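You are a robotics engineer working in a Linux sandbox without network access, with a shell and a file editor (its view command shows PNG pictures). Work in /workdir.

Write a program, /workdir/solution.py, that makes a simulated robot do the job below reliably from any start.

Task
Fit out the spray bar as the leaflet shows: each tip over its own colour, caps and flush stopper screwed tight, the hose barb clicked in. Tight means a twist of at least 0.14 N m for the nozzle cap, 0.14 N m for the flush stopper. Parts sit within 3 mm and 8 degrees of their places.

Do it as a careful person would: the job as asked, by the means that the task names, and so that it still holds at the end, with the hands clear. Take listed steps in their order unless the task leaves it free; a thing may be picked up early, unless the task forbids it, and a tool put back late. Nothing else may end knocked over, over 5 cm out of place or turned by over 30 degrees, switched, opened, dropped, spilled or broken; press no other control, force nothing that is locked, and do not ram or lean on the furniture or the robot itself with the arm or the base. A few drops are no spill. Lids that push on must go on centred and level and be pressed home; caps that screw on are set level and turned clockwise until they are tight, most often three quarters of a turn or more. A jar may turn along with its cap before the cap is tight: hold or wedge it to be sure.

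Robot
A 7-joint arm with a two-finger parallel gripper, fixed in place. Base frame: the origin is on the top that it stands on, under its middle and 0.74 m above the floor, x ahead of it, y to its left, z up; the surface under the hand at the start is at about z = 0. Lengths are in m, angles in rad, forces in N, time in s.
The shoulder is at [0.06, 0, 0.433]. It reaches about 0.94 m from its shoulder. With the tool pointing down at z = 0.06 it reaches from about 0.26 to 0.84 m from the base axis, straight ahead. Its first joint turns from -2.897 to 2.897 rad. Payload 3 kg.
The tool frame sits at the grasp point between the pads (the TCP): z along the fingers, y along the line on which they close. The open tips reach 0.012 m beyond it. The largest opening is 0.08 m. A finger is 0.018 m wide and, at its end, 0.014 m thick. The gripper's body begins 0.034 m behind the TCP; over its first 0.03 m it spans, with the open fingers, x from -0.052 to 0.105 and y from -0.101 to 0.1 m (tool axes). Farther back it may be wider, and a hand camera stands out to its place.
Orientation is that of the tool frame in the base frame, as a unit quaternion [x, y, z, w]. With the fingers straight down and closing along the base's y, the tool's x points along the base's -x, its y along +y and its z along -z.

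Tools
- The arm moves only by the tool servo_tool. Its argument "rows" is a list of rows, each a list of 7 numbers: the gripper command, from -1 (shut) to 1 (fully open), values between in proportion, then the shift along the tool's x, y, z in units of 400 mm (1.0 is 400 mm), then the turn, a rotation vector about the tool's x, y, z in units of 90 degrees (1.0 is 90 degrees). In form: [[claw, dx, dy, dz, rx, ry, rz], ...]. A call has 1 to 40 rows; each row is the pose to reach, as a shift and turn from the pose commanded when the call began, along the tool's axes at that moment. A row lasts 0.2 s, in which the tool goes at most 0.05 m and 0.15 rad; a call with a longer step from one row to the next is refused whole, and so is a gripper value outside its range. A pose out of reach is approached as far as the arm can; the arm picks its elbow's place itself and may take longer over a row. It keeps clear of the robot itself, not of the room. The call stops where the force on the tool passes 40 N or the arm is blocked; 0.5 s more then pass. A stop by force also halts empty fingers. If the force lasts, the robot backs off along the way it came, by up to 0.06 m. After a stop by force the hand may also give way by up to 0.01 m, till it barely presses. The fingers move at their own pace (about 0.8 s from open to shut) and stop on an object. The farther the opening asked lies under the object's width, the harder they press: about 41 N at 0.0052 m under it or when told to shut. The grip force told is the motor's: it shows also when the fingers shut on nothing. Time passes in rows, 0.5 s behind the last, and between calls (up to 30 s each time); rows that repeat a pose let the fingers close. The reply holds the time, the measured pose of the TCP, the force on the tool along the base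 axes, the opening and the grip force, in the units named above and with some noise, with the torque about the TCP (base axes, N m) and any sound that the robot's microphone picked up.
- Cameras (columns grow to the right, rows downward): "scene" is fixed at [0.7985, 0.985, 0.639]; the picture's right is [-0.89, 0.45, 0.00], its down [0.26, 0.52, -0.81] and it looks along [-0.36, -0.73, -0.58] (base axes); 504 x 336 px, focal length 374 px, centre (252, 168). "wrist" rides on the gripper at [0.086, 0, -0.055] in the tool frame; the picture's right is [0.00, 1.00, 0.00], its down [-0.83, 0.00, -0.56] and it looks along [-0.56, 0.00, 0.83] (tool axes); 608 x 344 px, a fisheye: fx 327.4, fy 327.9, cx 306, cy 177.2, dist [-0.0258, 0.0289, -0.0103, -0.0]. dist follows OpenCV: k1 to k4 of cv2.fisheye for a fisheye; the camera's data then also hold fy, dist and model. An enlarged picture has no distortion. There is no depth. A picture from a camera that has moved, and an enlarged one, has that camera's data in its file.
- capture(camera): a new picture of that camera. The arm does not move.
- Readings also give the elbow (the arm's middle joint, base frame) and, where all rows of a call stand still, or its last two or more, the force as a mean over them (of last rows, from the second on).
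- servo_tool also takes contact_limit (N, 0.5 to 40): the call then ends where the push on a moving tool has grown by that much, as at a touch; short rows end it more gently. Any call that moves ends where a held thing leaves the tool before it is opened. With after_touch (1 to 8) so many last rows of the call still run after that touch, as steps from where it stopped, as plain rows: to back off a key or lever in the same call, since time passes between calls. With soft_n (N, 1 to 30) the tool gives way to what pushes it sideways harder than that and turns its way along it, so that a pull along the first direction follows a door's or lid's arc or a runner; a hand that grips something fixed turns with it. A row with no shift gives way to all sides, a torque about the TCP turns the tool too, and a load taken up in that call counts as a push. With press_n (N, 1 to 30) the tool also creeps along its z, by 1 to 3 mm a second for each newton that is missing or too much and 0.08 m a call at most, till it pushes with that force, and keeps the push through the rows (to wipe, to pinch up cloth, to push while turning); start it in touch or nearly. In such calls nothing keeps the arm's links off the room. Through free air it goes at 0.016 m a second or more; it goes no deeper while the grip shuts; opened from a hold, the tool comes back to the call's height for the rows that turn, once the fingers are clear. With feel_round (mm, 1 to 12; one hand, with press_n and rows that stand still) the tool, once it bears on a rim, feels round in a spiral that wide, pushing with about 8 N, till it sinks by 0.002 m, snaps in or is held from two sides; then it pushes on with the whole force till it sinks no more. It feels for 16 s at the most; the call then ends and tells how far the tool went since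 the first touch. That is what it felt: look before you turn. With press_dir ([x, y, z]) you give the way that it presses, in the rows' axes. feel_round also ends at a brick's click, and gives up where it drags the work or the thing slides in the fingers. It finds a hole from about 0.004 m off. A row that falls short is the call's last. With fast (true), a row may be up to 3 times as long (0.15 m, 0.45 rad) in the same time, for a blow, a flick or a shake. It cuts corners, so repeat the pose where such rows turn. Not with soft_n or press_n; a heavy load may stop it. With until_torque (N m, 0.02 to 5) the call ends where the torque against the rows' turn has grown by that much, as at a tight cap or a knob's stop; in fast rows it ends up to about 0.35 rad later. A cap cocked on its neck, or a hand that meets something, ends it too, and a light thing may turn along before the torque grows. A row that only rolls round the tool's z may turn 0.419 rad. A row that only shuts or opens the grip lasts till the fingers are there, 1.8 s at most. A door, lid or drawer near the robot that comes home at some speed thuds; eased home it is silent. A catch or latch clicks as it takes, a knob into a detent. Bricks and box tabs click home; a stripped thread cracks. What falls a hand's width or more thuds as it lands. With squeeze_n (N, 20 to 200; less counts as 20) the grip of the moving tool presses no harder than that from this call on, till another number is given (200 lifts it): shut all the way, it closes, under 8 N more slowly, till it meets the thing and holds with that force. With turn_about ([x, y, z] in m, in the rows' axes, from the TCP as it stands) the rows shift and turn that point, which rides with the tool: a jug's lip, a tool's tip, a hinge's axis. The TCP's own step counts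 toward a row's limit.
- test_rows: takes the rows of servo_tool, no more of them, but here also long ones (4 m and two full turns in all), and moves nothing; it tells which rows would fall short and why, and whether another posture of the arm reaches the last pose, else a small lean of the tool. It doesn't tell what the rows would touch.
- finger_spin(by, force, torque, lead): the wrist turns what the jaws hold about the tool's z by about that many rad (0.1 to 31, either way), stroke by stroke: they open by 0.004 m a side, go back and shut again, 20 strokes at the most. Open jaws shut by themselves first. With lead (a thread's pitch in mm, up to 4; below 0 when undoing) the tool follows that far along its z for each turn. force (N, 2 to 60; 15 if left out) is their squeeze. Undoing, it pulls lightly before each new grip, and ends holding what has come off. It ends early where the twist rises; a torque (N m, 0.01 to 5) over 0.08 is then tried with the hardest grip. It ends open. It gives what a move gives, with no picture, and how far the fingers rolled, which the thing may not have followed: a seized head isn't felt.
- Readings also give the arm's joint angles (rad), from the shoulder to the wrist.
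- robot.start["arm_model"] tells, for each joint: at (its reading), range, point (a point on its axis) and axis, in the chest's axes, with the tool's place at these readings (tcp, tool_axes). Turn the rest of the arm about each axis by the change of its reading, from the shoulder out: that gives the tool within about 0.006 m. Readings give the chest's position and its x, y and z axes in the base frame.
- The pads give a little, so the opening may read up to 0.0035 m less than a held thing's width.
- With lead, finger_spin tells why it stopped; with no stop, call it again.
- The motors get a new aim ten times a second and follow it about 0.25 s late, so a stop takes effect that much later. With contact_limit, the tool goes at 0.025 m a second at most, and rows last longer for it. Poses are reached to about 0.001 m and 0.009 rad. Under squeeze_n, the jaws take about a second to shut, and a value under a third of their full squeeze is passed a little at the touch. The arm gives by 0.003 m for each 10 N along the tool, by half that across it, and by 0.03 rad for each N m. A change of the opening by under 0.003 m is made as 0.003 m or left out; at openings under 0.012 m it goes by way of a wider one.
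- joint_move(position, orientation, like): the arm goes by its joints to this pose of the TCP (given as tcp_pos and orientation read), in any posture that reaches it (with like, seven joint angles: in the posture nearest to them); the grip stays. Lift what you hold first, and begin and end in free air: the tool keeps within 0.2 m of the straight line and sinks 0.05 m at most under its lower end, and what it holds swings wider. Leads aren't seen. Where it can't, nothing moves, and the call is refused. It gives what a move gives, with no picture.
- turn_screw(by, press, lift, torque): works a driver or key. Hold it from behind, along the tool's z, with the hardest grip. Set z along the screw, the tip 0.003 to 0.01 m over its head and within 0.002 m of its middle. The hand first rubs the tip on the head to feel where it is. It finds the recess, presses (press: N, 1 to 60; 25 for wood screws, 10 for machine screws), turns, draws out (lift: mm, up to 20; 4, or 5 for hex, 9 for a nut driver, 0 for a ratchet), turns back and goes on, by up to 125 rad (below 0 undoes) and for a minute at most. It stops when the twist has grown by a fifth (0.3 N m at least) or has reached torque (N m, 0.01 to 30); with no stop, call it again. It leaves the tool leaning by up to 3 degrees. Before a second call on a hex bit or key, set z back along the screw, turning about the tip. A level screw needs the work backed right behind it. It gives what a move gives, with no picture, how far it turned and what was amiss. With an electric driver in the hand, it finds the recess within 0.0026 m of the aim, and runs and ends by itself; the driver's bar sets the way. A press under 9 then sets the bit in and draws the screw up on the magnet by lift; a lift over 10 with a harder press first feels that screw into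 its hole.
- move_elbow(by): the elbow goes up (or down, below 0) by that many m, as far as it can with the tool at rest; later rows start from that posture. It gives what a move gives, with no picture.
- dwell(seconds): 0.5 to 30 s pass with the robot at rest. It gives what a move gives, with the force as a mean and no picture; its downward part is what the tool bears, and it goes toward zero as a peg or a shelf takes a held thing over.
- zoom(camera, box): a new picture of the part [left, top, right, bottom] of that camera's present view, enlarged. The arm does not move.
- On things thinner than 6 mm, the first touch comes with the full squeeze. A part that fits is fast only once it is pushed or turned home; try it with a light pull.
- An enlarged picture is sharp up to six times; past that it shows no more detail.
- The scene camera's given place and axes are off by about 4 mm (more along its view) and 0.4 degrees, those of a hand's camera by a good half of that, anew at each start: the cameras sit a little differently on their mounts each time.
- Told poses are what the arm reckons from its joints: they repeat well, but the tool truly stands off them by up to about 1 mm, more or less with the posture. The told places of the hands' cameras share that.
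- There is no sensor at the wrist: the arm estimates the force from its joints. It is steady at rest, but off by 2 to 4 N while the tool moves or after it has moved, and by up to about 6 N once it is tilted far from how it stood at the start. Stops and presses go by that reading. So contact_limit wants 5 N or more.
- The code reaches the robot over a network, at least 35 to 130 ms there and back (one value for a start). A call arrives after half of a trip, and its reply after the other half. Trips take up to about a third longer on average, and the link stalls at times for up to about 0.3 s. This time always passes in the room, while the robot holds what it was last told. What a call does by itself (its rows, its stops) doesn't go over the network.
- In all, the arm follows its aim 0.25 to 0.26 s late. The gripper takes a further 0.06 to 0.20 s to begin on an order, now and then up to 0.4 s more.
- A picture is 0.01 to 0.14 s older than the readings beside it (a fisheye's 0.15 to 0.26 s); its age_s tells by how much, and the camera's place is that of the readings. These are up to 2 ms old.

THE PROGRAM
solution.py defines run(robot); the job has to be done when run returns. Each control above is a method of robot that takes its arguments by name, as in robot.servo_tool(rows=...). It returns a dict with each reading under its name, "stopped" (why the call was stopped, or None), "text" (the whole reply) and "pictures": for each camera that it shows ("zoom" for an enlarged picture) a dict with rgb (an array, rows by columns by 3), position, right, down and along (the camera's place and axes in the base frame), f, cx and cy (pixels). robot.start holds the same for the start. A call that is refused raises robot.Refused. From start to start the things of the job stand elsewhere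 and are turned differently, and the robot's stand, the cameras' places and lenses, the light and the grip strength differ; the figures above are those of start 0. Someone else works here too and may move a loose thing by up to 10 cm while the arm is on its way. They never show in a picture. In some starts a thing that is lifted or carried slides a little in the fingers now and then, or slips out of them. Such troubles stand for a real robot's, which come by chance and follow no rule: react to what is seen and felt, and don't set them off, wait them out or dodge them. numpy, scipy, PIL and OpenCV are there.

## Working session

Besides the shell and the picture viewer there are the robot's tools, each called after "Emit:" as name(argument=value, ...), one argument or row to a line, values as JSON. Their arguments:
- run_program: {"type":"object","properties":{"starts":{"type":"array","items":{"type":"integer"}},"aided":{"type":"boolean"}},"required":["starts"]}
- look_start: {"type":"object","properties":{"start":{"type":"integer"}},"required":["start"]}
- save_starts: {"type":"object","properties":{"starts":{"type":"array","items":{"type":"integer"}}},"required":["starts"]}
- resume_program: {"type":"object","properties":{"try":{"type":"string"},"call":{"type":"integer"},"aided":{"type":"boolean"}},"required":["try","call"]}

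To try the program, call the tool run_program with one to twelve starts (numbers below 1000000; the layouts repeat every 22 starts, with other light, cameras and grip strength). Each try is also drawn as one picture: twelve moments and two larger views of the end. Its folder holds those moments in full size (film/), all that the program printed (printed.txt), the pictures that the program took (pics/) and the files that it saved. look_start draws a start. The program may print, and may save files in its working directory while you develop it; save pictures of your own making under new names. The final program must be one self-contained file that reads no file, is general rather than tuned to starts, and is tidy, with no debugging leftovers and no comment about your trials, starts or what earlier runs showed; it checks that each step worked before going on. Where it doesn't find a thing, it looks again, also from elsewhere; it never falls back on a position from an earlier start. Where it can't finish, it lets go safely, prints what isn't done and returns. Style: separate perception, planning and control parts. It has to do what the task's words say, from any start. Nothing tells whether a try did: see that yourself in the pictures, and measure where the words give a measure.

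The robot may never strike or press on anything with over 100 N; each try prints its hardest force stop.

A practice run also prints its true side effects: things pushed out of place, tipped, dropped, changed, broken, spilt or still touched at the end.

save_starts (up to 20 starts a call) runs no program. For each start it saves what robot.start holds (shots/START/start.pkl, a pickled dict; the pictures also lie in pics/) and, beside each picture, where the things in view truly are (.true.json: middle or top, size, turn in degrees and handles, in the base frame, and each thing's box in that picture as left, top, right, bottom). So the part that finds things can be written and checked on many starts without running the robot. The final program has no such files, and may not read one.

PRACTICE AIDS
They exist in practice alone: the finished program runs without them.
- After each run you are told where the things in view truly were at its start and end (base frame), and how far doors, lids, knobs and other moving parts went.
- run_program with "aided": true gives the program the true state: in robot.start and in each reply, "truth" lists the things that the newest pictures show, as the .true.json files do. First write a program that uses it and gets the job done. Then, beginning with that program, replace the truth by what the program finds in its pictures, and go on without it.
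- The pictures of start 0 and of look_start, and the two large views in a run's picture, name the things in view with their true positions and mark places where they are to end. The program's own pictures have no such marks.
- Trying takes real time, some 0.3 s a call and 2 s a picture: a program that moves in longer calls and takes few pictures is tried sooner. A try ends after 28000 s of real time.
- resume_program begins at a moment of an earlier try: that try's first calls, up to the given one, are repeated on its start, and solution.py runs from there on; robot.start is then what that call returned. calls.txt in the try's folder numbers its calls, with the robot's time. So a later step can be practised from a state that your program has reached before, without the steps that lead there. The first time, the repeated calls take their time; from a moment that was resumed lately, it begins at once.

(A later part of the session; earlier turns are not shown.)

```bash
cd /workdir && ls -la . src tools exp && wc -l src/*.py && cat src/a_head.py src/b_shapes.py
```

```text
.:
total 56
drwxr-xr-x  9 agent agent  4096 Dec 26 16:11 .
drwxr-xr-x 22 root  root   4096 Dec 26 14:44 ..
drwxr-xr-x  2 agent agent  4096 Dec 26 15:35 exp
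drwxr-xr-x  2 agent agent  4096 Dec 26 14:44 pics
drwxr-xr-x 36 agent agent  4096 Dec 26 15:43 runs
drwxr-xr-x 24 agent agent  4096 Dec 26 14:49 shots
-rw-r--r--  1 agent agent 14289 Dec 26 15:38 solution.py
drwxr-xr-x  2 agent agent  4096 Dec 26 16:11 src
drwxr-xr-x  3 agent agent  4096 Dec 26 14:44 start0
drwxr-xr-x  2 agent agent  4096 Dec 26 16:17 tools

exp:
total 48
drwxr-xr-x 2 agent agent 4096 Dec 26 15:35 .
drwxr-xr-x 9 agent agent 4096 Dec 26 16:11 ..
-rw-r--r-- 1 agent agent  864 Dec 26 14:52 e1.py
-rw-r--r-- 1 agent agent 1670 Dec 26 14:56 e2.py
-rw-r--r-- 1 agent agent 1574 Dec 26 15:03 e3.py
-rw-r--r-- 1 agent agent 1579 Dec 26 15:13 e4.py
-rw-r--r-- 1 agent agent  714 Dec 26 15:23 e5.py
-rw-r--r-- 1 agent agent 2641 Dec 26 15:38 e6.py
-rw-r--r-- 1 agent agent 3162 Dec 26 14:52 lib0.py
-rw-r--r-- 1 agent agent 5713 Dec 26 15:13 lib1.py
-rw-r--r-- 1 agent agent  795 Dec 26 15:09 view0.py

src:
total 80
drwxr-xr-x 2 agent agent  4096 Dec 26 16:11 .
drwxr-xr-x 9 agent agent  4096 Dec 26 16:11 ..
-rw-r--r-- 1 agent agent  2754 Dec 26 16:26 a_head.py
-rw-r--r-- 1 agent agent  8018 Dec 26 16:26 b_shapes.py
-rw-r--r-- 1 agent agent 14286 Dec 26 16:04 c_see.py
-rw-r--r-- 1 agent agent 10063 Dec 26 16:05 d_find.py
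-rw-r--r-- 1 agent agent  4160 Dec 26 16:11 e_kin.py
-rw-r--r-- 1 agent agent 18720 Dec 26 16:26 f_plan.py
-rw-r--r-- 1 agent agent  3407 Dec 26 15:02 kin.py

tools:
total 100
drwxr-xr-x 2 agent agent  4096 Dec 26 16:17 .
drwxr-xr-x 9 agent agent  4096 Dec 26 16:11 ..
-rw-r--r-- 1 agent agent   172 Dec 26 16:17 both.py
-rw-r--r-- 1 agent agent  7558 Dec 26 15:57 calib.pkl
-rw-r--r-- 1 agent agent   198 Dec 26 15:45 data.py
-rw-r--r-- 1 agent agent  3382 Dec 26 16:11 dev.py
-rw-r--r-- 1 agent agent  1204 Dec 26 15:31 layouts.py
-rw-r--r-- 1 agent agent  4094 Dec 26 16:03 leaf.pkl
-rw-r--r-- 1 agent agent   817 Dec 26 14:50 mont.py
-rw-r--r-- 1 agent agent 54173 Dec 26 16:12 things.pkl
-rwxr-xr-x 1 agent agent   170 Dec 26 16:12 two.sh
   98 src/a_head.py
  186 src/b_shapes.py
  266 src/c_see.py
  186 src/d_find.py
   86 src/e_kin.py
  324 src/f_plan.py
   65 src/kin.py
 1211 total
"""Fit out the spray bar: strainers, seals, tips, caps, hose barb, flush stopper.

The file has four parts: shapes (what the parts and the hand look like), perception
(finding things in pictures), planning (postures, grasps and free paths) and control
(moving the arm and doing the steps of the leaflet).
"""
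import itertools
import time
from dataclasses import dataclass
from functools import cached_property

import cv2
import numpy as np
from scipy import ndimage
from scipy.optimize import least_squares
from scipy.sparse.csgraph import dijkstra
from scipy.spatial import ConvexHull, cKDTree
from scipy.spatial.transform import Rotation

MM = 0.001
UP = np.array([0.0, 0.0, 1.0])


def unit(v):
    v = np.asarray(v, float)
    return v / np.maximum(np.linalg.norm(v, axis=-1, keepdims=True), 1e-12)


def turn(rotvec):
    return Rotation.from_rotvec(rotvec).as_matrix()


def rotvec_of(matrix):
    return Rotation.from_matrix(matrix).as_rotvec()


def wrap(angle):
    return (angle + np.pi) % (2 * np.pi) - np.pi


def heading(v):
    return float(np.arctan2(v[1], v[0]))


def flat(angle):
    return np.array([np.cos(angle), np.sin(angle), 0.0])


def angle_between(a, b):
    return float(np.arccos(np.clip(unit(a) @ unit(b), -1, 1)))


@dataclass(frozen=True, eq=False)
class Pose:
    """A rigid frame: place p and axes R (as columns)."""
    p: np.ndarray
    R: np.ndarray

    def __matmul__(self, other):
        return Pose(self.p + self.R @ other.p, self.R @ other.R)

    def inverse(self):
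        return Pose(-self.R.T @ self.p, self.R.T)

    def apply(self, points):
        return np.asarray(points, float) @ self.R.T + self.p

    def local(self, points):
        return (np.asarray(points, float) - self.p) @ self.R

    def shifted(self, shift):
        return Pose(self.p + np.asarray(shift, float), self.R)

    def turned(self, rotvec, about=None):
        about = self.p if about is None else about
        spin = turn(rotvec)
        return Pose(about + spin @ (self.p - about), spin @ self.R)

    def towards(self, other, share):
        spin = turn(share * rotvec_of(other.R @ self.R.T))
        return Pose(self.p + share * (other.p - self.p), spin @ self.R)

    def gap_to(self, other):
        return (float(np.linalg.norm(other.p - self.p)),
                float(np.linalg.norm(rotvec_of(other.R @ self.R.T))))

    @property
    def axis(self):
        return self.R[:, 2]


def tool_axes(yaw, pitch=0.0):
    """Fingers down. yaw leads from the camera to the fingers; pitch > 0 lowers the camera."""
    return turn(yaw * UP) @ turn([0.0, -pitch, 0.0]) @ np.diag([-1.0, 1.0, -1.0])


def tool_pose(reading):
    return Pose(np.array(reading["tcp_pos"]), Rotation.from_quat(reading["orientation"]).as_matrix())


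# ---------------------------------------------------------------------------- shapes

class Piece:
    """A convex lump of one colour; corners are given in mm."""

    def __init__(self, corners, paint):
        hull = ConvexHull(np.asarray(corners, float) * MM)
        self.points = hull.points[hull.vertices]
        self.planes = np.unique(np.round(hull.equations, 6), axis=0)
        self.paint = paint

    def entry(self, origin, rays):
        """How far along each ray the piece begins; infinite where the ray misses it."""
        slope = rays @ self.planes[:, :3].T
        far = -(self.planes[:, :3] @ origin + self.planes[:, 3]) / np.where(slope == 0, 1e-12, slope)
        enter = np.where(slope < 0, far, 0).max(1)
        leave = np.where(slope >= 0, far, np.inf).min(1)
        return np.where(enter < leave, enter, np.inf)


def ring(radius, height, count=40):
    angle = np.arange(count) * 2 * np.pi / count
    return np.stack([radius * np.cos(angle), radius * np.sin(angle), np.full(count, height)], 1)


def lathe(paint, *profile):
    return Piece(np.vstack([ring(radius, height) for radius, height in profile]), paint)


def corners(x, y, z):
    return np.array([[a, b, c] for a in x for b in y for c in z], float)


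def slab(paint, x, y, z, rounding):
    inner = corners(*[(low + rounding, high - rounding) for low, high in (x, y, z)])
    ball = rounding * unit([p for p in corners(*[(-1, 0, 1)] * 3) if p.any()])
    return Piece((inner[:, None] + ball).reshape(-1, 3), paint)


@dataclass(frozen=True)
class Hold:
    """Where the pads may take a part to fit it (mm, along its axis from its lower end)."""
    span: tuple              # the stretch that the pads touch
    width: float
    lowest: float            # the fingers stay above this place
    across: tuple = None     # the line on which the pads close and its leeway (degrees); None: any


@dataclass(frozen=True, eq=False)
class Kind:
    """A sort of part. Its frame lies in its lower end, with z along its axis."""
    name: str
    paint: str
    pieces: tuple
    rests: tuple             # tilt and spin (degrees) in which it lies still
    holds: tuple
    winged: bool = False

    @cached_property
    def points(self):
        return np.vstack([piece.points for piece in self.pieces])

    @cached_property
    def centre(self):
        return UP * self.points[:, 2].max() / 2

    @cached_property
    def size(self):
        return float(np.linalg.norm(self.points - self.centre, axis=1).max())

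    def resting(self, place, R):
        """The pose with these axes whose middle is over the place and whose lowest point is level with it."""
        middle = R @ self.centre
        return Pose(np.asarray(place) - [middle[0], middle[1], (self.points @ R[2]).min()], R)


def tip_kind(paint):
    return Kind(f"{paint} tip", paint,
                (lathe(paint, (8.5, 0), (8.5, 2.2)), lathe(paint, (6.2, 2.2), (6.2, 13.8), (5.1, 15)),
                 lathe(None, (3.2, 14.9), (3.2, 15.1))),
                ((0, 0), (101, 0), (180, 0)), (Hold((7, 13.8), 12.4, lowest=5.5),))


STRAINER = Kind("strainer", "blue",
                (lathe("blue", (5.2, 0), (5.6, 0.4), (5.6, 3)), lathe(None, (5.5, 3), (5.5, 23.2)),
                 lathe("blue", (8.5, 23.2), (8.5, 26)), lathe("blue", (3.9, 26), (3.9, 31.5), (2.6, 33))),
                ((0, 0), (82, 0)), (Hold((26.5, 31.5), 7.8, lowest=26.8), Hold((23.2, 26), 17, lowest=17)))
SEAL = Kind("seal", "black", (lathe("black", (8.5, 0), (8.5, 2.6)),), ((0, 0),), (Hold((0, 2.6), 17, lowest=-3),))
TIPS = {paint: tip_kind(paint) for paint in ("yellow", "purple", "green", "orange")}
CAP = Kind("cap", "red",
           (lathe("red", (14.9, 0), (14.9, 19.2), (14.1, 20)), slab("red", (-21.8, 21.8), (-2.5, 2.5), (3, 19), 1.2)),
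           ((0, 0), (180, 0), (90, 37), (90, 0), (90, -37)),
           (Hold((7, 19), 30, lowest=6, across=(90, 40)), Hold((7, 18), 43.6, lowest=6, across=(0, 16))), winged=True)
BARB = Kind("hose barb", "white",
            (lathe("white", (4, 0), (5, 1), (5, 14)), lathe("white", (8.5, 13.8), (9, 14.3), (9, 23.2), (8.1, 24)),
             lathe("white", (4.3, 24), (4.3, 29)),
             *(lathe("white", (5.4, z), (4.25, z + 17 / 3)) for z in 29 + 17 / 3 * np.arange(3))),
            ((90, 0), (0, 0)), (Hold((14.5, 23), 18, lowest=9), Hold((29, 41), 10.5, lowest=25)))
STOPPER = Kind("flush stopper", "brass",
               (lathe("brass", (5, 0), (5.85, 0.9), (5.85, 9)), lathe("brass", (10, 9), (10, 13)),
                slab("brass", (-15, 15), (-3, 3), (13, 28), 2)),
               ((114, 0), (0, 0)), (Hold((15, 26), 30, lowest=8, across=(0, 0)),), winged=True)
KINDS = (STRAINER, SEAL, *TIPS.values(), CAP, BARB, STOPPER)


@dataclass(eq=False)
class Thing:
    kind: Kind
    pose: Pose
    match: float = 1.0       # how well the pictures bore it out, from 0 to 1

    @property
    def middle(self):
        return self.pose.apply(self.kind.centre)

    @property
    def floor(self):
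        return float(self.pose.apply(self.kind.points)[:, 2].min())

    @property
    def standing(self):
        return self.pose.axis[2] > 0.9

    @property
    def perched(self):
        """Whether it sits on a peg or a port, with free air round its lower end."""
        return self.floor > 0.009

    @property
    def solids(self):
        return [(piece, self.pose) for piece in self.kind.pieces]


@dataclass(frozen=True)
class Port:
    """An opening on top of the bar (mm): its place along the bar, its rim's height, its bore."""
    name: str
    along: float
    top: float
    bore: float


NOZZLES = (Port("first nozzle", -90, 77.2, 6), Port("middle nozzle", 0, 77.2, 6), Port("third nozzle", 90, 77.2, 6))
FLUSH, INLET = Port("FLUSH", -168, 64, 6.1), Port("IN", 168, 64, 5)
PORTS = (FLUSH, *NOZZLES, INLET)
CHAMFER = 1.2
KNOB = np.array([0, 31.5, 32.5]) * MM


def rod(axis, middle, radius, ends):
    """A round lump that lies along one of the frame's axes."""
    points = np.vstack([ring(radius * 1.02, end, 12) @ turn(np.pi / 12 * UP) for end in ends])
    return Piece(np.roll(points, axis + 1, axis=1) + middle, None)


def block(x, y, z):
    return Piece(corners(x, y, z), None)


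# The bar's frame lies on the table under the middle nozzle, x towards IN, y towards the knobs.
BAR = ([rod(0, (0, 0, 32.5), 11, (-195, 195))]
       + [rod(0, (0, 0, 32.5), 12.5, ends) for ends in ((-203, -190), (190, 203))]
       + [block((p.along - 14, p.along + 14), (-16, 16), (16.5, 52)) for p in NOZZLES]
       + [block((p.along - 13, p.along + 13), (-15.5, 15.5), (17.5, 49)) for p in (FLUSH, INLET)]
       + [rod(2, (p.along, 0, 0), 11.5, (48, p.top)) for p in PORTS]
       + [rod(1, (p.along, 0, 32.5), radius, ends) for p in NOZZLES for radius, ends in ((7.5, (15, 26)), (12.5, (25, 38)))]
       + [block((x - 9, x + 9), (-17.5, 17.5), (0, 49)) for x in (-130, 130)]
       + [block((x - 9, x + 9), (-36, 36), (0, 6)) for x in (-130, 130)])

# The leaflet's frame lies under the middle of its lower edge, y towards the reader.
LEAFLET_WIDTH, LEAFLET_SLOPE = 0.42, np.array([0, -0.187, 0.265])
LEAFLET = Piece(np.vstack([corners((-212, 212), (2, -195), (0,)), corners((-212, 212), (-185, -195), (267,))]), None)

# One finger in the tool's axes, from its pad's face outwards.
FINGER = Piece(np.vstack([corners((-9.2, 9.2), (0, 14), (10, -5)), corners((-6.5, 6.5), (0, 13.5), (12.5,)),
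                          corners((-10.5, 10.5), (3, 26.5), (-24, -40))]), None)
HAND = (block((-20, 20), (-102, 101), (-60, -34)), block((-31, 31), (-102, 101), (-108, -60)),
        block((-52, -29), (-17, 17), (-81, -45)),
        Piece([(x, y, z) for x, z in ((96, -47), (109, -67), (72, -63), (85, -83), (30, -86), (30, -98)) for y in (-13, 13)], None))

# The robot's stand, in the base frame.
STAND = [(piece, Pose(np.zeros(3), np.eye(3))) for piece in (
    block((-200, 152), (-132, 222), (68, 102)), rod(2, (0, 0, 0), 125, (0, 240)),
    rod(2, (60, 0, 0), 85, (240, 500)), rod(2, (-150, 170, 0), 40, (100, 1200)))]
```

```bash
cd /workdir && cat src/c_see.py
```

```text
# ---------------------------------------------------------------------------- perception

# Colours are judged against the table's: hue (degrees, from red over yellow) and its leeway.
HUES = {"red": (15, 27), "orange": (55, 13), "brass": (80, 13), "yellow": (80, 13),
        "green": (180, 35), "blue": (243, 24), "purple": (292, 22)}


def soft(x):
    return np.clip(0.5 + 0.5 * x, 0, 1)


def tones(rgb):
    """Redness, yellowness and lightness of each pixel, as logarithms."""
    r, g, b = cv2.split(np.log(cv2.GaussianBlur(rgb.astype(np.float32), (0, 0), 0.8) + 12))
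    return cv2.merge([r - g, (r + g) / 2 - b, (r + g + b) / 3])


def sample(image, pixels):
    """The image's values at the pixels; zero outside it."""
    grid = np.asarray(pixels, np.float32).reshape(-1, 2)
    rows = np.resize(grid, (len(grid) // 1000 + 1, 1000, 2)) if len(grid) else np.zeros((1, 1, 2), np.float32)
    values = cv2.remap(image, rows, None, cv2.INTER_LINEAR)
    return values.reshape(-1, *image.shape[2:])[:len(grid)].reshape(*np.shape(pixels)[:-1], *image.shape[2:])


class Eye:
    """The hand's camera: where it sits on the tool, and how it sees the table's colour."""

    def __init__(self, start):
        picture = start["pictures"]["wrist"]
        axes = Rotation.from_matrix(np.array([picture[k] for k in ("right", "down", "along")]).T).as_matrix()
        self.told = tool_pose(start).inverse() @ Pose(np.array(picture["position"]), axes)
        self.mount = self.told
        self.f, self.centre = picture["f"], np.array([picture["cx"], picture["cy"]])
        self.frame = np.array(picture["rgb"].shape[1::-1])
        self.table = np.array([0.07, 0.22, 4.9], np.float32)

    def learn_table(self, views):
        """Of the colours that fill much of the pictures, the table's is the yellowest."""
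        values = np.vstack([tones(view.rgb)[::4, ::4].reshape(-1, 3) for view in views])
        values = values[values[:, 2] > 3.9]
        tries = values[::len(values) // 400 + 1]
        alike = np.linalg.norm(values[None, :, :2] - tries[:, None, :2], axis=2) < 0.035
        shares = alike.mean(axis=1)
        chosen = alike[np.argmax(np.where(shares >= min(0.06, shares.max()), tries[:, 1], -np.inf))]
        for _ in range(4):
            self.table = np.median(values[chosen], axis=0)
            chosen = np.linalg.norm(values[:, :2] - self.table[:2], axis=1) < 0.045

    def box(self, tool, target, half):
        """The part of the picture that shows the target and what lies within half of it."""
        way = (tool @ self.mount).local(target)
        middle = self.centre + self.f * angle_between(way, UP) * unit(way[:2])
        size = np.clip(self.f * np.arctan(half / np.linalg.norm(way)), 40, self.frame[1] / 2)
        middle = np.clip(middle, size, self.frame - size)
        return [float(v) for v in (*(middle - size), *(middle + size))]


class View:
    """An enlarged picture from the hand, with the tool's pose and opening when it was taken."""

    def __init__(self, picture, tool, gap, eye):
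        self.rgb, self.f = np.asarray(picture["rgb"]), picture["f"]
        self.centre = np.array([picture["cx"], picture["cy"]])
        self.frame = np.array(self.rgb.shape[1::-1])
        self.tool, self.gap, self.eye = tool, gap, eye
        self._evidence = {}

    @property
    def camera(self):
        return self.tool @ self.eye.mount

    def project(self, points):
        local = self.camera.local(points)
        return local[..., :2] / np.maximum(local[..., 2:], 0.01) * self.f + self.centre

    def rays(self, pixels):
        way = (np.asarray(pixels, float) - self.centre) / self.f
        return unit(np.concatenate([way, np.ones_like(way[..., :1])], -1) @ self.camera.R.T)

    def on_level(self, pixels, height):
        rays, origin = self.rays(pixels), self.camera.p
        return origin + rays * (height - origin[2]) / np.minimum(rays[..., 2:], -0.05)

    def scale(self, point):
        """Pixels for each metre at that point."""
        return self.f / max(self.camera.local(point)[2], 0.02)

    def holds(self, pixels, margin=0):
        return np.all((pixels >= margin) & (pixels < self.frame - 1 - margin), axis=-1)

    @property
    def fingers(self):
        mirror = np.diag([-1.0, -1.0, 1.0])
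        return [(FINGER, self.tool @ Pose(R @ [0, self.gap / 2, 0], R)) for R in (np.eye(3), mirror)]

    def cover(self, solids, grow=0):
        """The pixels that the solids take up, grown by so many pixels."""
        mask = np.zeros(self.rgb.shape[:2], np.uint8)
        for piece, pose in solids:
            pixels = np.clip(self.project(pose.apply(piece.points)), -2e4, 2e4)
            cv2.fillConvexPoly(mask, cv2.convexHull(np.round(pixels).astype(np.int32)), 1)
        return cv2.dilate(mask, np.ones((2 * int(grow) + 1,) * 2, np.uint8)) > 0

    @cached_property
    def tone(self):
        return tones(self.rgb) - self.eye.table

    @cached_property
    def backdrop(self):
        """The lightness of what lies round each pixel, within some 4 cm."""
        width = int(np.clip(9 * self.frame[0] / (0.07 * self.scale(self.on_level(self.frame / 2, 0))), 12, 150))
        small = cv2.resize(self.tone[..., 2], (width, width), interpolation=cv2.INTER_AREA)
        return cv2.resize(ndimage.percentile_filter(small, 60, size=9, mode="reflect"), tuple(self.frame))

    def evidence(self, paint):
        """How much each pixel looks like that paint, from 0 to 1."""
        if paint not in self._evidence:
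            self._evidence[paint] = self._judge(paint).astype(np.float32)
        return self._evidence[paint]

    def _judge(self, paint):
        red, yellow, light = cv2.split(self.tone)
        if paint in HUES:
            hue, leeway = np.radians(HUES[paint])
            off = np.abs(wrap(np.arctan2(yellow + 0.1, red + 0.04) - hue))
            return soft((np.hypot(red + 0.04, yellow + 0.1) - 0.38) / 0.1) * soft((leeway - off) / 0.08)
        if paint == "table":
            return soft((0.075 - np.hypot(red, yellow - 0.05 * np.minimum(light, 0))) / 0.03) * soft((light + 1.1) / 0.1)
        if paint == "paper":
            return soft((0.05 - np.hypot(red + 0.04, yellow + 0.14)) / 0.02) * soft((light + 0.4) / 0.1)
        grey = soft((0.12 - np.hypot(red + 0.07, (yellow + 0.18) / 2)) / 0.03)
        if paint == "white":
            lift = light - self.backdrop
            return grey * soft((-0.085 - yellow) / 0.03) * soft((yellow + 0.205) / 0.04 + lift / 0.2)
        if paint == "black":
            return grey * soft((self.backdrop - light - 0.45) / 0.15)
        return grey * soft((-0.65 - light) / 0.15)


def outline(view, thing, others):
    """Points on the part of a thing's outline that shows, with their pixels and outward normals."""
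    step, origin = 0.7 * MM * view.scale(thing.middle), view.camera.p
    found = []
    for piece in (p for p in thing.kind.pieces if p.paint):
        points = thing.pose.apply(piece.points)
        pixels = view.project(points)
        order = cv2.convexHull(pixels.astype(np.float32), returnPoints=False)[:, 0]
        order = np.append(order, order[0])
        sides = np.diff(pixels[order], axis=0)
        run = np.append(0, np.cumsum(np.linalg.norm(sides, axis=1)))
        at = np.arange(step / 2, run[-1], max(step, 1.5))
        along = unit(sides[np.searchsorted(run, at) - 1])
        points = np.stack([np.interp(at, run, c) for c in points[order].T], 1)
        found.append((points, np.stack([along[:, 1], -along[:, 0]], 1), np.full(len(at), id(piece))))
    points, normals, owner = (np.concatenate(column) for column in zip(*found))
    pixels, depth = view.project(points), np.linalg.norm(points - origin, axis=1)
    outside, inside = view.rays(pixels + 0.4 * step * normals), view.rays(pixels - 0.4 * step * normals)
    shown = view.holds(pixels, 6)
    for piece, pose in thing.solids + list(others):
        entry = piece.entry(pose.local(origin), outside @ pose.R)
        limit = np.inf if piece.paint == thing.kind.paint else depth
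        shown &= (entry >= limit) | (owner == id(piece))
    for piece, pose in view.fingers:
        for rays in (outside, inside):
            shown &= np.isinf(piece.entry(pose.local(origin), rays @ pose.R))
    return points[shown], pixels[shown], normals[shown]


def find_edges(view, paint, pixels, normals, reach):
    """How far outward of each pixel the paint ends, within reach, and how clear that edge is."""
    width = 3
    steps = np.arange(-int(reach) - 2 * width, int(reach) + 2 * width + 1)
    lines = pixels[:, None] + steps[:, None] * normals[:, None]
    tone = sample(view.tone, lines)
    profile = -tone[..., 2] / 0.6 if paint in ("black", "bore") else sample(view.evidence(paint), lines)
    drop = ndimage.correlate1d(profile, np.r_[np.ones(width), 0, -np.ones(width)] / width, axis=1)
    drop = np.where(view.holds(lines, width + 1), drop, 0)[:, 2 * width:-2 * width]
    near = np.exp(-0.5 * (steps[2 * width:-2 * width] / max(reach, 1)) ** 2)
    rows, best = np.arange(len(pixels)), np.argmax(drop * near, axis=1)
    colour = sample(view.rgb.astype(np.float32), lines)
    change = np.linalg.norm(ndimage.gaussian_filter1d(colour, 0.8, axis=1, order=1), axis=2)
    window = best[:, None] + 2 * width + np.arange(-width, width + 1)
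    peak = window[rows, np.argmax(change[rows[:, None], window] * np.hanning(2 * width + 7)[3:-3], axis=1)]
    a, b, c = (change[rows, peak + k] for k in (-1, 0, 1))
    shift = np.clip(0.5 * (a - c) / np.minimum(a - 2 * b + c, -1e-6), -0.5, 0.5)
    return steps[peak] + shift, soft((drop[rows, best] - 0.3) / 0.15)


def edge_terms(view, thing, others, span):
    """For each outline point: how it follows the thing's motion, how far off its edge is, and how clear."""
    points, pixels, normals = outline(view, thing, others)
    if len(points) < 12:
        return np.zeros((1, 7)), np.zeros(1), np.zeros(1), np.ones(1)
    scale = view.scale(thing.middle)
    offsets, clear = find_edges(view, thing.kind.paint, pixels, normals, max(span * scale, 2))
    local = view.camera.local(points)
    slope = np.column_stack([normals, -np.sum(normals * local[:, :2], 1) / local[:, 2]]) @ view.camera.R.T
    J = np.column_stack([slope, np.cross(points - thing.middle, slope), np.ones(len(points))])
    return J, offsets * local[:, 2] / view.f, clear, np.full(len(points), 1 / scale)


def fit(views, thing, spread, axes=np.eye(3), others=(), reach=3 * MM):
    """Moves a thing till its outline lies on the pictures' edges.

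    spread tells how far its middle (m) and its turn (rad) may be off, along and about the axes.
    """
    kind, pose, match = thing.kind, thing.pose, 0.0
    stiffness = np.diag(np.append(1 / np.square(spread), (0.03 * MM) ** -2))
    stiffness[:3, :3], stiffness[3:6, 3:6] = (axes @ s @ axes.T for s in (stiffness[:3, :3], stiffness[3:6, 3:6]))
    for span in np.geomspace(reach, 0.4 * MM, 7):
        now = Thing(kind, pose)
        terms = [edge_terms(view, now, others, span) for view in views]
        J, offsets, clear, pixel = (np.concatenate(column) for column in zip(*terms))
        drift = np.concatenate([now.middle - thing.middle, rotvec_of(pose.R @ thing.pose.R.T), [0]])
        move, tolerance = np.zeros(7), np.maximum(max(span / 3, 0.25 * MM), 0.8 * pixel)
        for _ in range(5):
            weight = clear / (1 + ((offsets - J @ move) / tolerance) ** 2) ** 2 / tolerance ** 2
            move = np.linalg.solve(J.T @ (J * weight[:, None]) + stiffness, J.T @ (weight * offsets) - stiffness @ drift)
        pose = pose.turned(move[3:6], now.middle).shifted(move[:3])
        match = float(np.mean(clear * (np.abs(offsets - J @ move) < np.maximum(0.4 * MM, 1.2 * pixel))))
    return Thing(kind, pose, match)


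def search(view, kind, poses, reach, hidden=None):
    """The one of the poses that, slid level by up to reach, covers the kind's paint best."""
    middle = poses[0].apply(kind.centre)
    zoom = min(1.0, 1.6 / MM / view.scale(middle))
    half, slide = (int(np.ceil(zoom * view.scale(middle) * 1.2 * d)) for d in (kind.size + 3 * MM, reach))
    corner = zoom * view.project(middle) - half
    warp = np.column_stack([zoom * np.eye(2), slide - corner])
    evidence = view.evidence(kind.paint)
    if kind is SEAL:
        evidence = np.maximum(evidence, small_holes(evidence > 0.5, (6 * MM * view.scale(middle)) ** 2 * np.pi))
    seen = ~view.cover(view.fingers) if hidden is None else ~(hidden | view.cover(view.fingers))
    vote = cv2.warpAffine(cv2.GaussianBlur((2 * evidence - 1) * seen, (0, 0), 0.4 / zoom), warp, (2 * (half + slide) + 1,) * 2)
    best = (-np.inf,)
    for pose in poses:
        mask = np.zeros((2 * half + 1,) * 2, np.uint8)
        for piece in sorted(kind.pieces, key=lambda p: -np.linalg.norm(pose.apply(p.points.mean(0)) - view.camera.p)):
            pixels = zoom * view.project(pose.apply(piece.points)) - corner
            cv2.fillConvexPoly(mask, cv2.convexHull(np.round(16 * pixels).astype(np.int32)), int(bool(piece.paint)), shift=4)
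        _, score, _, at = cv2.minMaxLoc(cv2.matchTemplate(vote, mask.astype(np.float32), cv2.TM_CCORR))
        best = max(best, (score, pose, mask, at), key=lambda b: b[0])
    _, pose, mask, (u, v) = best
    patch = vote[v:v + 2 * half + 1, u:u + 2 * half + 1]
    near = cv2.dilate(mask, np.ones((2 * int(3 * MM * zoom * view.scale(middle)) + 1,) * 2, np.uint8)) > 0
    both, inside = np.sum((patch > 0) & (mask > 0)), mask > 0
    either = both + np.sum((patch < 0) & inside) + np.sum((patch > 0) & near & ~inside) + 0.3 * np.sum((patch == 0) & inside)
    old = pose.apply(kind.centre)
    new = view.on_level(view.project(old) + (np.array([u, v]) - slide) / zoom, old[2])
    return Thing(kind, pose.shifted(new - old), both / max(either, 1))


def small_holes(mask, area):
    _, labels, stats, _ = cv2.connectedComponentsWithStats((~mask).astype(np.uint8), connectivity=4)
    return ((stats[:, cv2.CC_STAT_AREA] < area)[labels] & ~mask).astype(np.float32)


def resting_poses(kind, rest, place):
    tilt, spin = np.radians(rest)
    sweep = 360 if abs(np.sin(tilt)) > 0.1 else 180 if kind.winged else 1
    return [kind.resting(place, turn(yaw * UP) @ turn([tilt, 0, 0]) @ turn(spin * UP))
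            for yaw in np.radians(np.arange(0, sweep, 12))]
```

```bash
cd /workdir && cat src/d_find.py
```

```text
@dataclass(eq=False)
class Bar:
    pose: Pose
    paints: dict             # each nozzle's knob colour
    offsets: dict            # how far each port was seen off its nominal place

    def mouth(self, port, depth=0.0):
        """The point on a port's axis, so many mm under its rim."""
        return self.pose.apply(np.array([port.along, 0, port.top - depth]) * MM) + self.offsets.get(port, 0)

    @property
    def solids(self):
        return [(piece, self.pose) for piece in BAR]

    @property
    def level(self):
        return self.pose.p[2]


def from_above(views, points, image_of):
    """The mean of what the views show at the points, and whether any of them shows it."""
    total, count = 0.0, 0.0
    for view in views:
        seen = (~view.cover(view.fingers, 3)).astype(np.float32)
        pixels = view.project(points)
        total, count = total + sample(image_of(view) * seen, pixels), count + sample(seen, pixels)
    return (total / np.maximum(count, 0.5)).astype(np.float32), count > 0.5


def level_grid(middle, half, cell):
    ticks = np.arange(-round(half / cell), round(half / cell) + 1) * cell
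    return middle + np.stack([*np.meshgrid(ticks, ticks), np.zeros((len(ticks),) * 2)], -1)


def find_bar(views):
    """Finds the long dark body with three coloured knobs on one side, to about a centimetre."""
    cell, paints = 4 * MM, [paint for paint in HUES if paint in TIPS]
    grid, local = level_grid(np.array([0, 0, 0.04]), 1.1, cell), level_grid(np.zeros(3), 0.24, cell)
    dark, _ = from_above(views, grid, lambda v: v.evidence("dark"))
    colour, _ = from_above(views, grid, lambda v: np.max([v.evidence(paint) for paint in paints], axis=0))
    best = (0.0, None)
    for angle in np.radians(np.arange(0, 360, 2)):
        x, y, _ = np.moveaxis(local @ turn(angle * UP), -1, 0)
        body = (np.abs(x) < 0.2) & (np.abs(y) < 0.012)
        beside = (np.abs(x) < 0.235) & (np.abs(np.abs(y) - 0.03) < 0.01) | (np.abs(np.abs(x) - 0.225) < 0.012) & (np.abs(y) < 0.02)
        knobs = np.any([np.hypot(x - p.along * MM, y - KNOB[1]) < 0.007 for p in NOZZLES], axis=0)
        score = (cv2.filter2D(dark, -1, body / body.sum() - beside / beside.sum())
                 + cv2.filter2D(colour, -1, 0.5 * knobs / knobs.sum()))
        _, top, _, (u, v) = cv2.minMaxLoc(score)
        if top > best[0]:
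            best = (top, Pose(grid[v, u] * [1, 1, 0], turn(angle * UP)))
    return Bar(best[1], {}, {}) if best[0] > 0.75 else None


def read_knob(views, bar, port):
    patch = level_grid(bar.pose.apply(KNOB + [port.along * MM, 0, 0.008]), 0.008, MM)
    shares = {paint: from_above(views, patch, lambda v: v.evidence(paint))[0].mean() for paint in TIPS}
    paint = max(shares, key=shares.get)
    return paint if shares[paint] > 0.25 else None


@dataclass(eq=False)
class Sighting:
    """A port's bore as one view shows it: its middle in the camera's axes."""
    view: View
    port: Port
    place: np.ndarray


def find_bore(view, bar, port, reach):
    """Finds the black disc of an empty port within reach of where it should be."""
    middle, circle = bar.mouth(port, CHAMFER), ring(port.bore * MM, 0, 72)
    grid = level_grid(middle, reach + 10 * MM, 0.25 * MM)
    radius = np.linalg.norm(level_grid(np.zeros(3), 9 * MM, 0.25 * MM), axis=-1) / MM - port.bore
    disc, rim = radius < 0, (radius > 0.3) & (radius < 2.5)
    light = np.minimum(sample(view.tone[..., 2], view.project(grid)), -0.9)
    _, contrast, _, (u, v) = cv2.minMaxLoc(cv2.filter2D(light, -1, rim / rim.sum() - disc / disc.sum()))
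    middle, scale = grid[v, u], view.scale(middle)
    for span in (1.2 * MM, 0.6 * MM, 0.4 * MM):
        pixels = view.project(middle + circle)
        along = unit(np.roll(pixels, -1, 0) - np.roll(pixels, 1, 0))
        normals = along[:, ::-1] * [1, -1]
        normals *= np.sign(np.sum(normals * (pixels - pixels.mean(0))))
        offsets, clear = find_edges(view, "bore", pixels, normals, span * scale)
        J = np.column_stack([normals, np.sum(normals * (pixels - pixels.mean(0)), axis=1)]) * clear[:, None]
        move = least_squares(lambda m: J @ m - offsets * clear, np.zeros(3), loss="cauchy", f_scale=0.1 * MM * scale).x
        distance = np.linalg.norm(middle - view.camera.p) / (1 + move[2])
        middle = view.camera.p + distance * view.rays(view.project(middle) + move[:2])
    agreed = np.mean((clear > 0.5) & (np.abs(J @ move - offsets * clear) < 0.25 * MM * scale))
    return Sighting(view, port, view.camera.local(middle)) if contrast > 0.2 and agreed > 0.5 else None


def calibrate(eye, bar, sightings):
    """Finds the camera's true seat on the hand together with the bar's place, from bores seen from many sides."""
    def unpack(x):
        mount = eye.told @ Pose(x[:3], turn(x[3:6]))
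        pose = Pose(bar.pose.p * [1, 1, 0] + x[6:9], turn(x[9] * UP) @ bar.pose.R)
        return mount, Bar(pose, bar.paints, dict(zip(PORTS, x[10:].reshape(-1, 3))))

    def misfit(x):
        mount, trial = unpack(x)
        errors = [x / spread]
        for s in sightings:
            place = (s.view.tool @ mount).local(trial.mouth(s.port, CHAMFER))
            errors.append((place[:2] / place[2] - s.place[:2] / s.place[2]) * place[2] / (0.2 * MM))
            errors.append([(place[2] - s.place[2]) / (0.02 * place[2])])
        return np.concatenate(errors)

    spread = np.concatenate([[2 * MM] * 3, [0.005] * 3, [0.05, 0.05, 1 * MM, 0.2], [0.25 * MM] * 3 * len(PORTS)])
    solution = least_squares(misfit, np.zeros(len(spread)), x_scale=spread, loss="soft_l1", f_scale=2.0)
    eye.mount, bar = unpack(solution.x)
    return bar, solution.fun[len(spread):].reshape(-1, 3)


def find_leaflet(views, bar):
    """The leaflet stands on the table and faces the bar. Finds the pose that covers its paper best."""
    def probes(border):
        across, up = np.meshgrid(np.linspace(-1, 1, 9), np.linspace(0, 1, 5))
        half, side = LEAFLET_WIDTH / 2, np.array([1.0, 0, 0])
        lower = np.linspace(-half + border, half - border, 16)[:, None] * side
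        flank = np.linspace(0.1, 0.9, 8)[:, None] * LEAFLET_SLOPE
        inner = [lower + border * unit(LEAFLET_SLOPE)] + [flank + s * (half - border) * side for s in (-1, 1)]
        outer = [lower + [0, border, 0]] + [flank + s * (half + border) * side for s in (-1, 1)]
        return np.vstack(inner + outer), np.repeat([1.0, -1.0], 32)

    def best_of(places, angles, border):
        points, signs = probes(border)
        scores = np.zeros((len(angles), len(places)))
        for view in views:
            vote = (view.evidence("paper") - view.evidence("table")) * ~view.cover(view.fingers)
            vote = cv2.GaussianBlur(vote, (0, 0), 0.3 * border * view.scale(bar.pose.p))
            for score, angle in zip(scores, angles):
                score += sample(vote, view.project(places[:, None] + points @ turn(angle * UP).T)) @ signs
        a, p = np.unravel_index(np.argmax(scores), scores.shape)
        return scores[a, p], places[p], angles[a]

    places = level_grid(bar.pose.p, 0.45, 0.02).reshape(-1, 3)
    facing = [(places[(bar.pose.p - places) @ flat(angle + np.pi / 2) > 0.05], [angle]) for angle in np.radians(np.arange(0, 360, 8))]
    score, place, angle = max((best_of(*choice, 0.025) for choice in facing), key=lambda found: found[0])
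    for step in (6 * MM, 2 * MM):
        score, place, angle = best_of(level_grid(place, 4 * step, step).reshape(-1, 3), angle + 3 * step * np.arange(-4, 5), 3 * MM + step)
    return Pose(place, turn(angle * UP)) if score > 20 else None


def identify(views, kind, place, others, reach):
    """The likeliest way in which a part of the kind lies within reach of the place."""
    hidden = views[0].cover(others, 0.8 * MM * views[0].scale(place))
    found = []
    for rest in kind.rests:
        guess = search(views[0], kind, resting_poses(kind, rest, place), reach, hidden)
        if guess.match > 0.3:
            thing = fit(views, guess, (4 * MM, 4 * MM, 4 * MM, 0.05, 0.05, 0.2), others=others)
            usual = 1.0 if rest == kind.rests[0] else 0.92
            found.append(Thing(kind, thing.pose, np.sqrt(thing.match * guess.match) * usual * marks_agree(views, thing)))
    return max(found, key=lambda thing: thing.match, default=None)


def marks_agree(views, thing):
    """A cap's outline is the same either way up; its closed end shows a small dark hole in a plain face."""
    if thing.kind is not CAP or abs(thing.pose.axis[2]) < 0.8:
        return 1.0
    height = 20 * MM if thing.pose.axis[2] > 0 else 0
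    hole, face, rim = (np.mean([np.median(sample(view.tone[..., 2], view.project(thing.pose.apply(ring(radius * MM, height)))))
                                for view in views]) for radius in (5, 9.5, 13.4))
    closed = face - hole > 0.15 and abs(face - rim) < 0.15
    return 1.0 if closed == (height > 0) else 0.7


def spot(view, kind, level, others):
    """All parts of the kind that a view shows clear of the known solids."""
    hidden = view.cover(list(others) + view.fingers, 1.5 * MM * view.scale(view.on_level(view.frame / 2, level)) + 1)
    mask = (view.evidence(kind.paint) > 0.5) & ~hidden
    count, labels, stats, middles = cv2.connectedComponentsWithStats(mask.astype(np.uint8))
    things = []
    for label in sorted(range(1, count), key=lambda label: -stats[label, cv2.CC_STAT_AREA]):
        place = view.on_level(middles[label], level + min(kind.centre[2], 0.01)) * [1, 1, 0] + level * UP
        share = stats[label, cv2.CC_STAT_AREA] / (kind.size * view.scale(place)) ** 2
        red, yellow, _ = np.median(view.tone[labels == label], axis=0) if 0.25 < share < 6 else (np.nan,) * 3
        if not 0.25 < share < 6 or (kind.paint in ("brass", "yellow") and (red - 0.1 * yellow > 0.07) != (kind.paint == "brass")):
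            continue
        thing = identify([view], kind, place, others, 0.8 * kind.size + 6 * MM)
        if thing and thing.match > 0.4 and all(np.linalg.norm(thing.middle - t.middle) > kind.size for t in things):
            things.append(thing)
    return things
```

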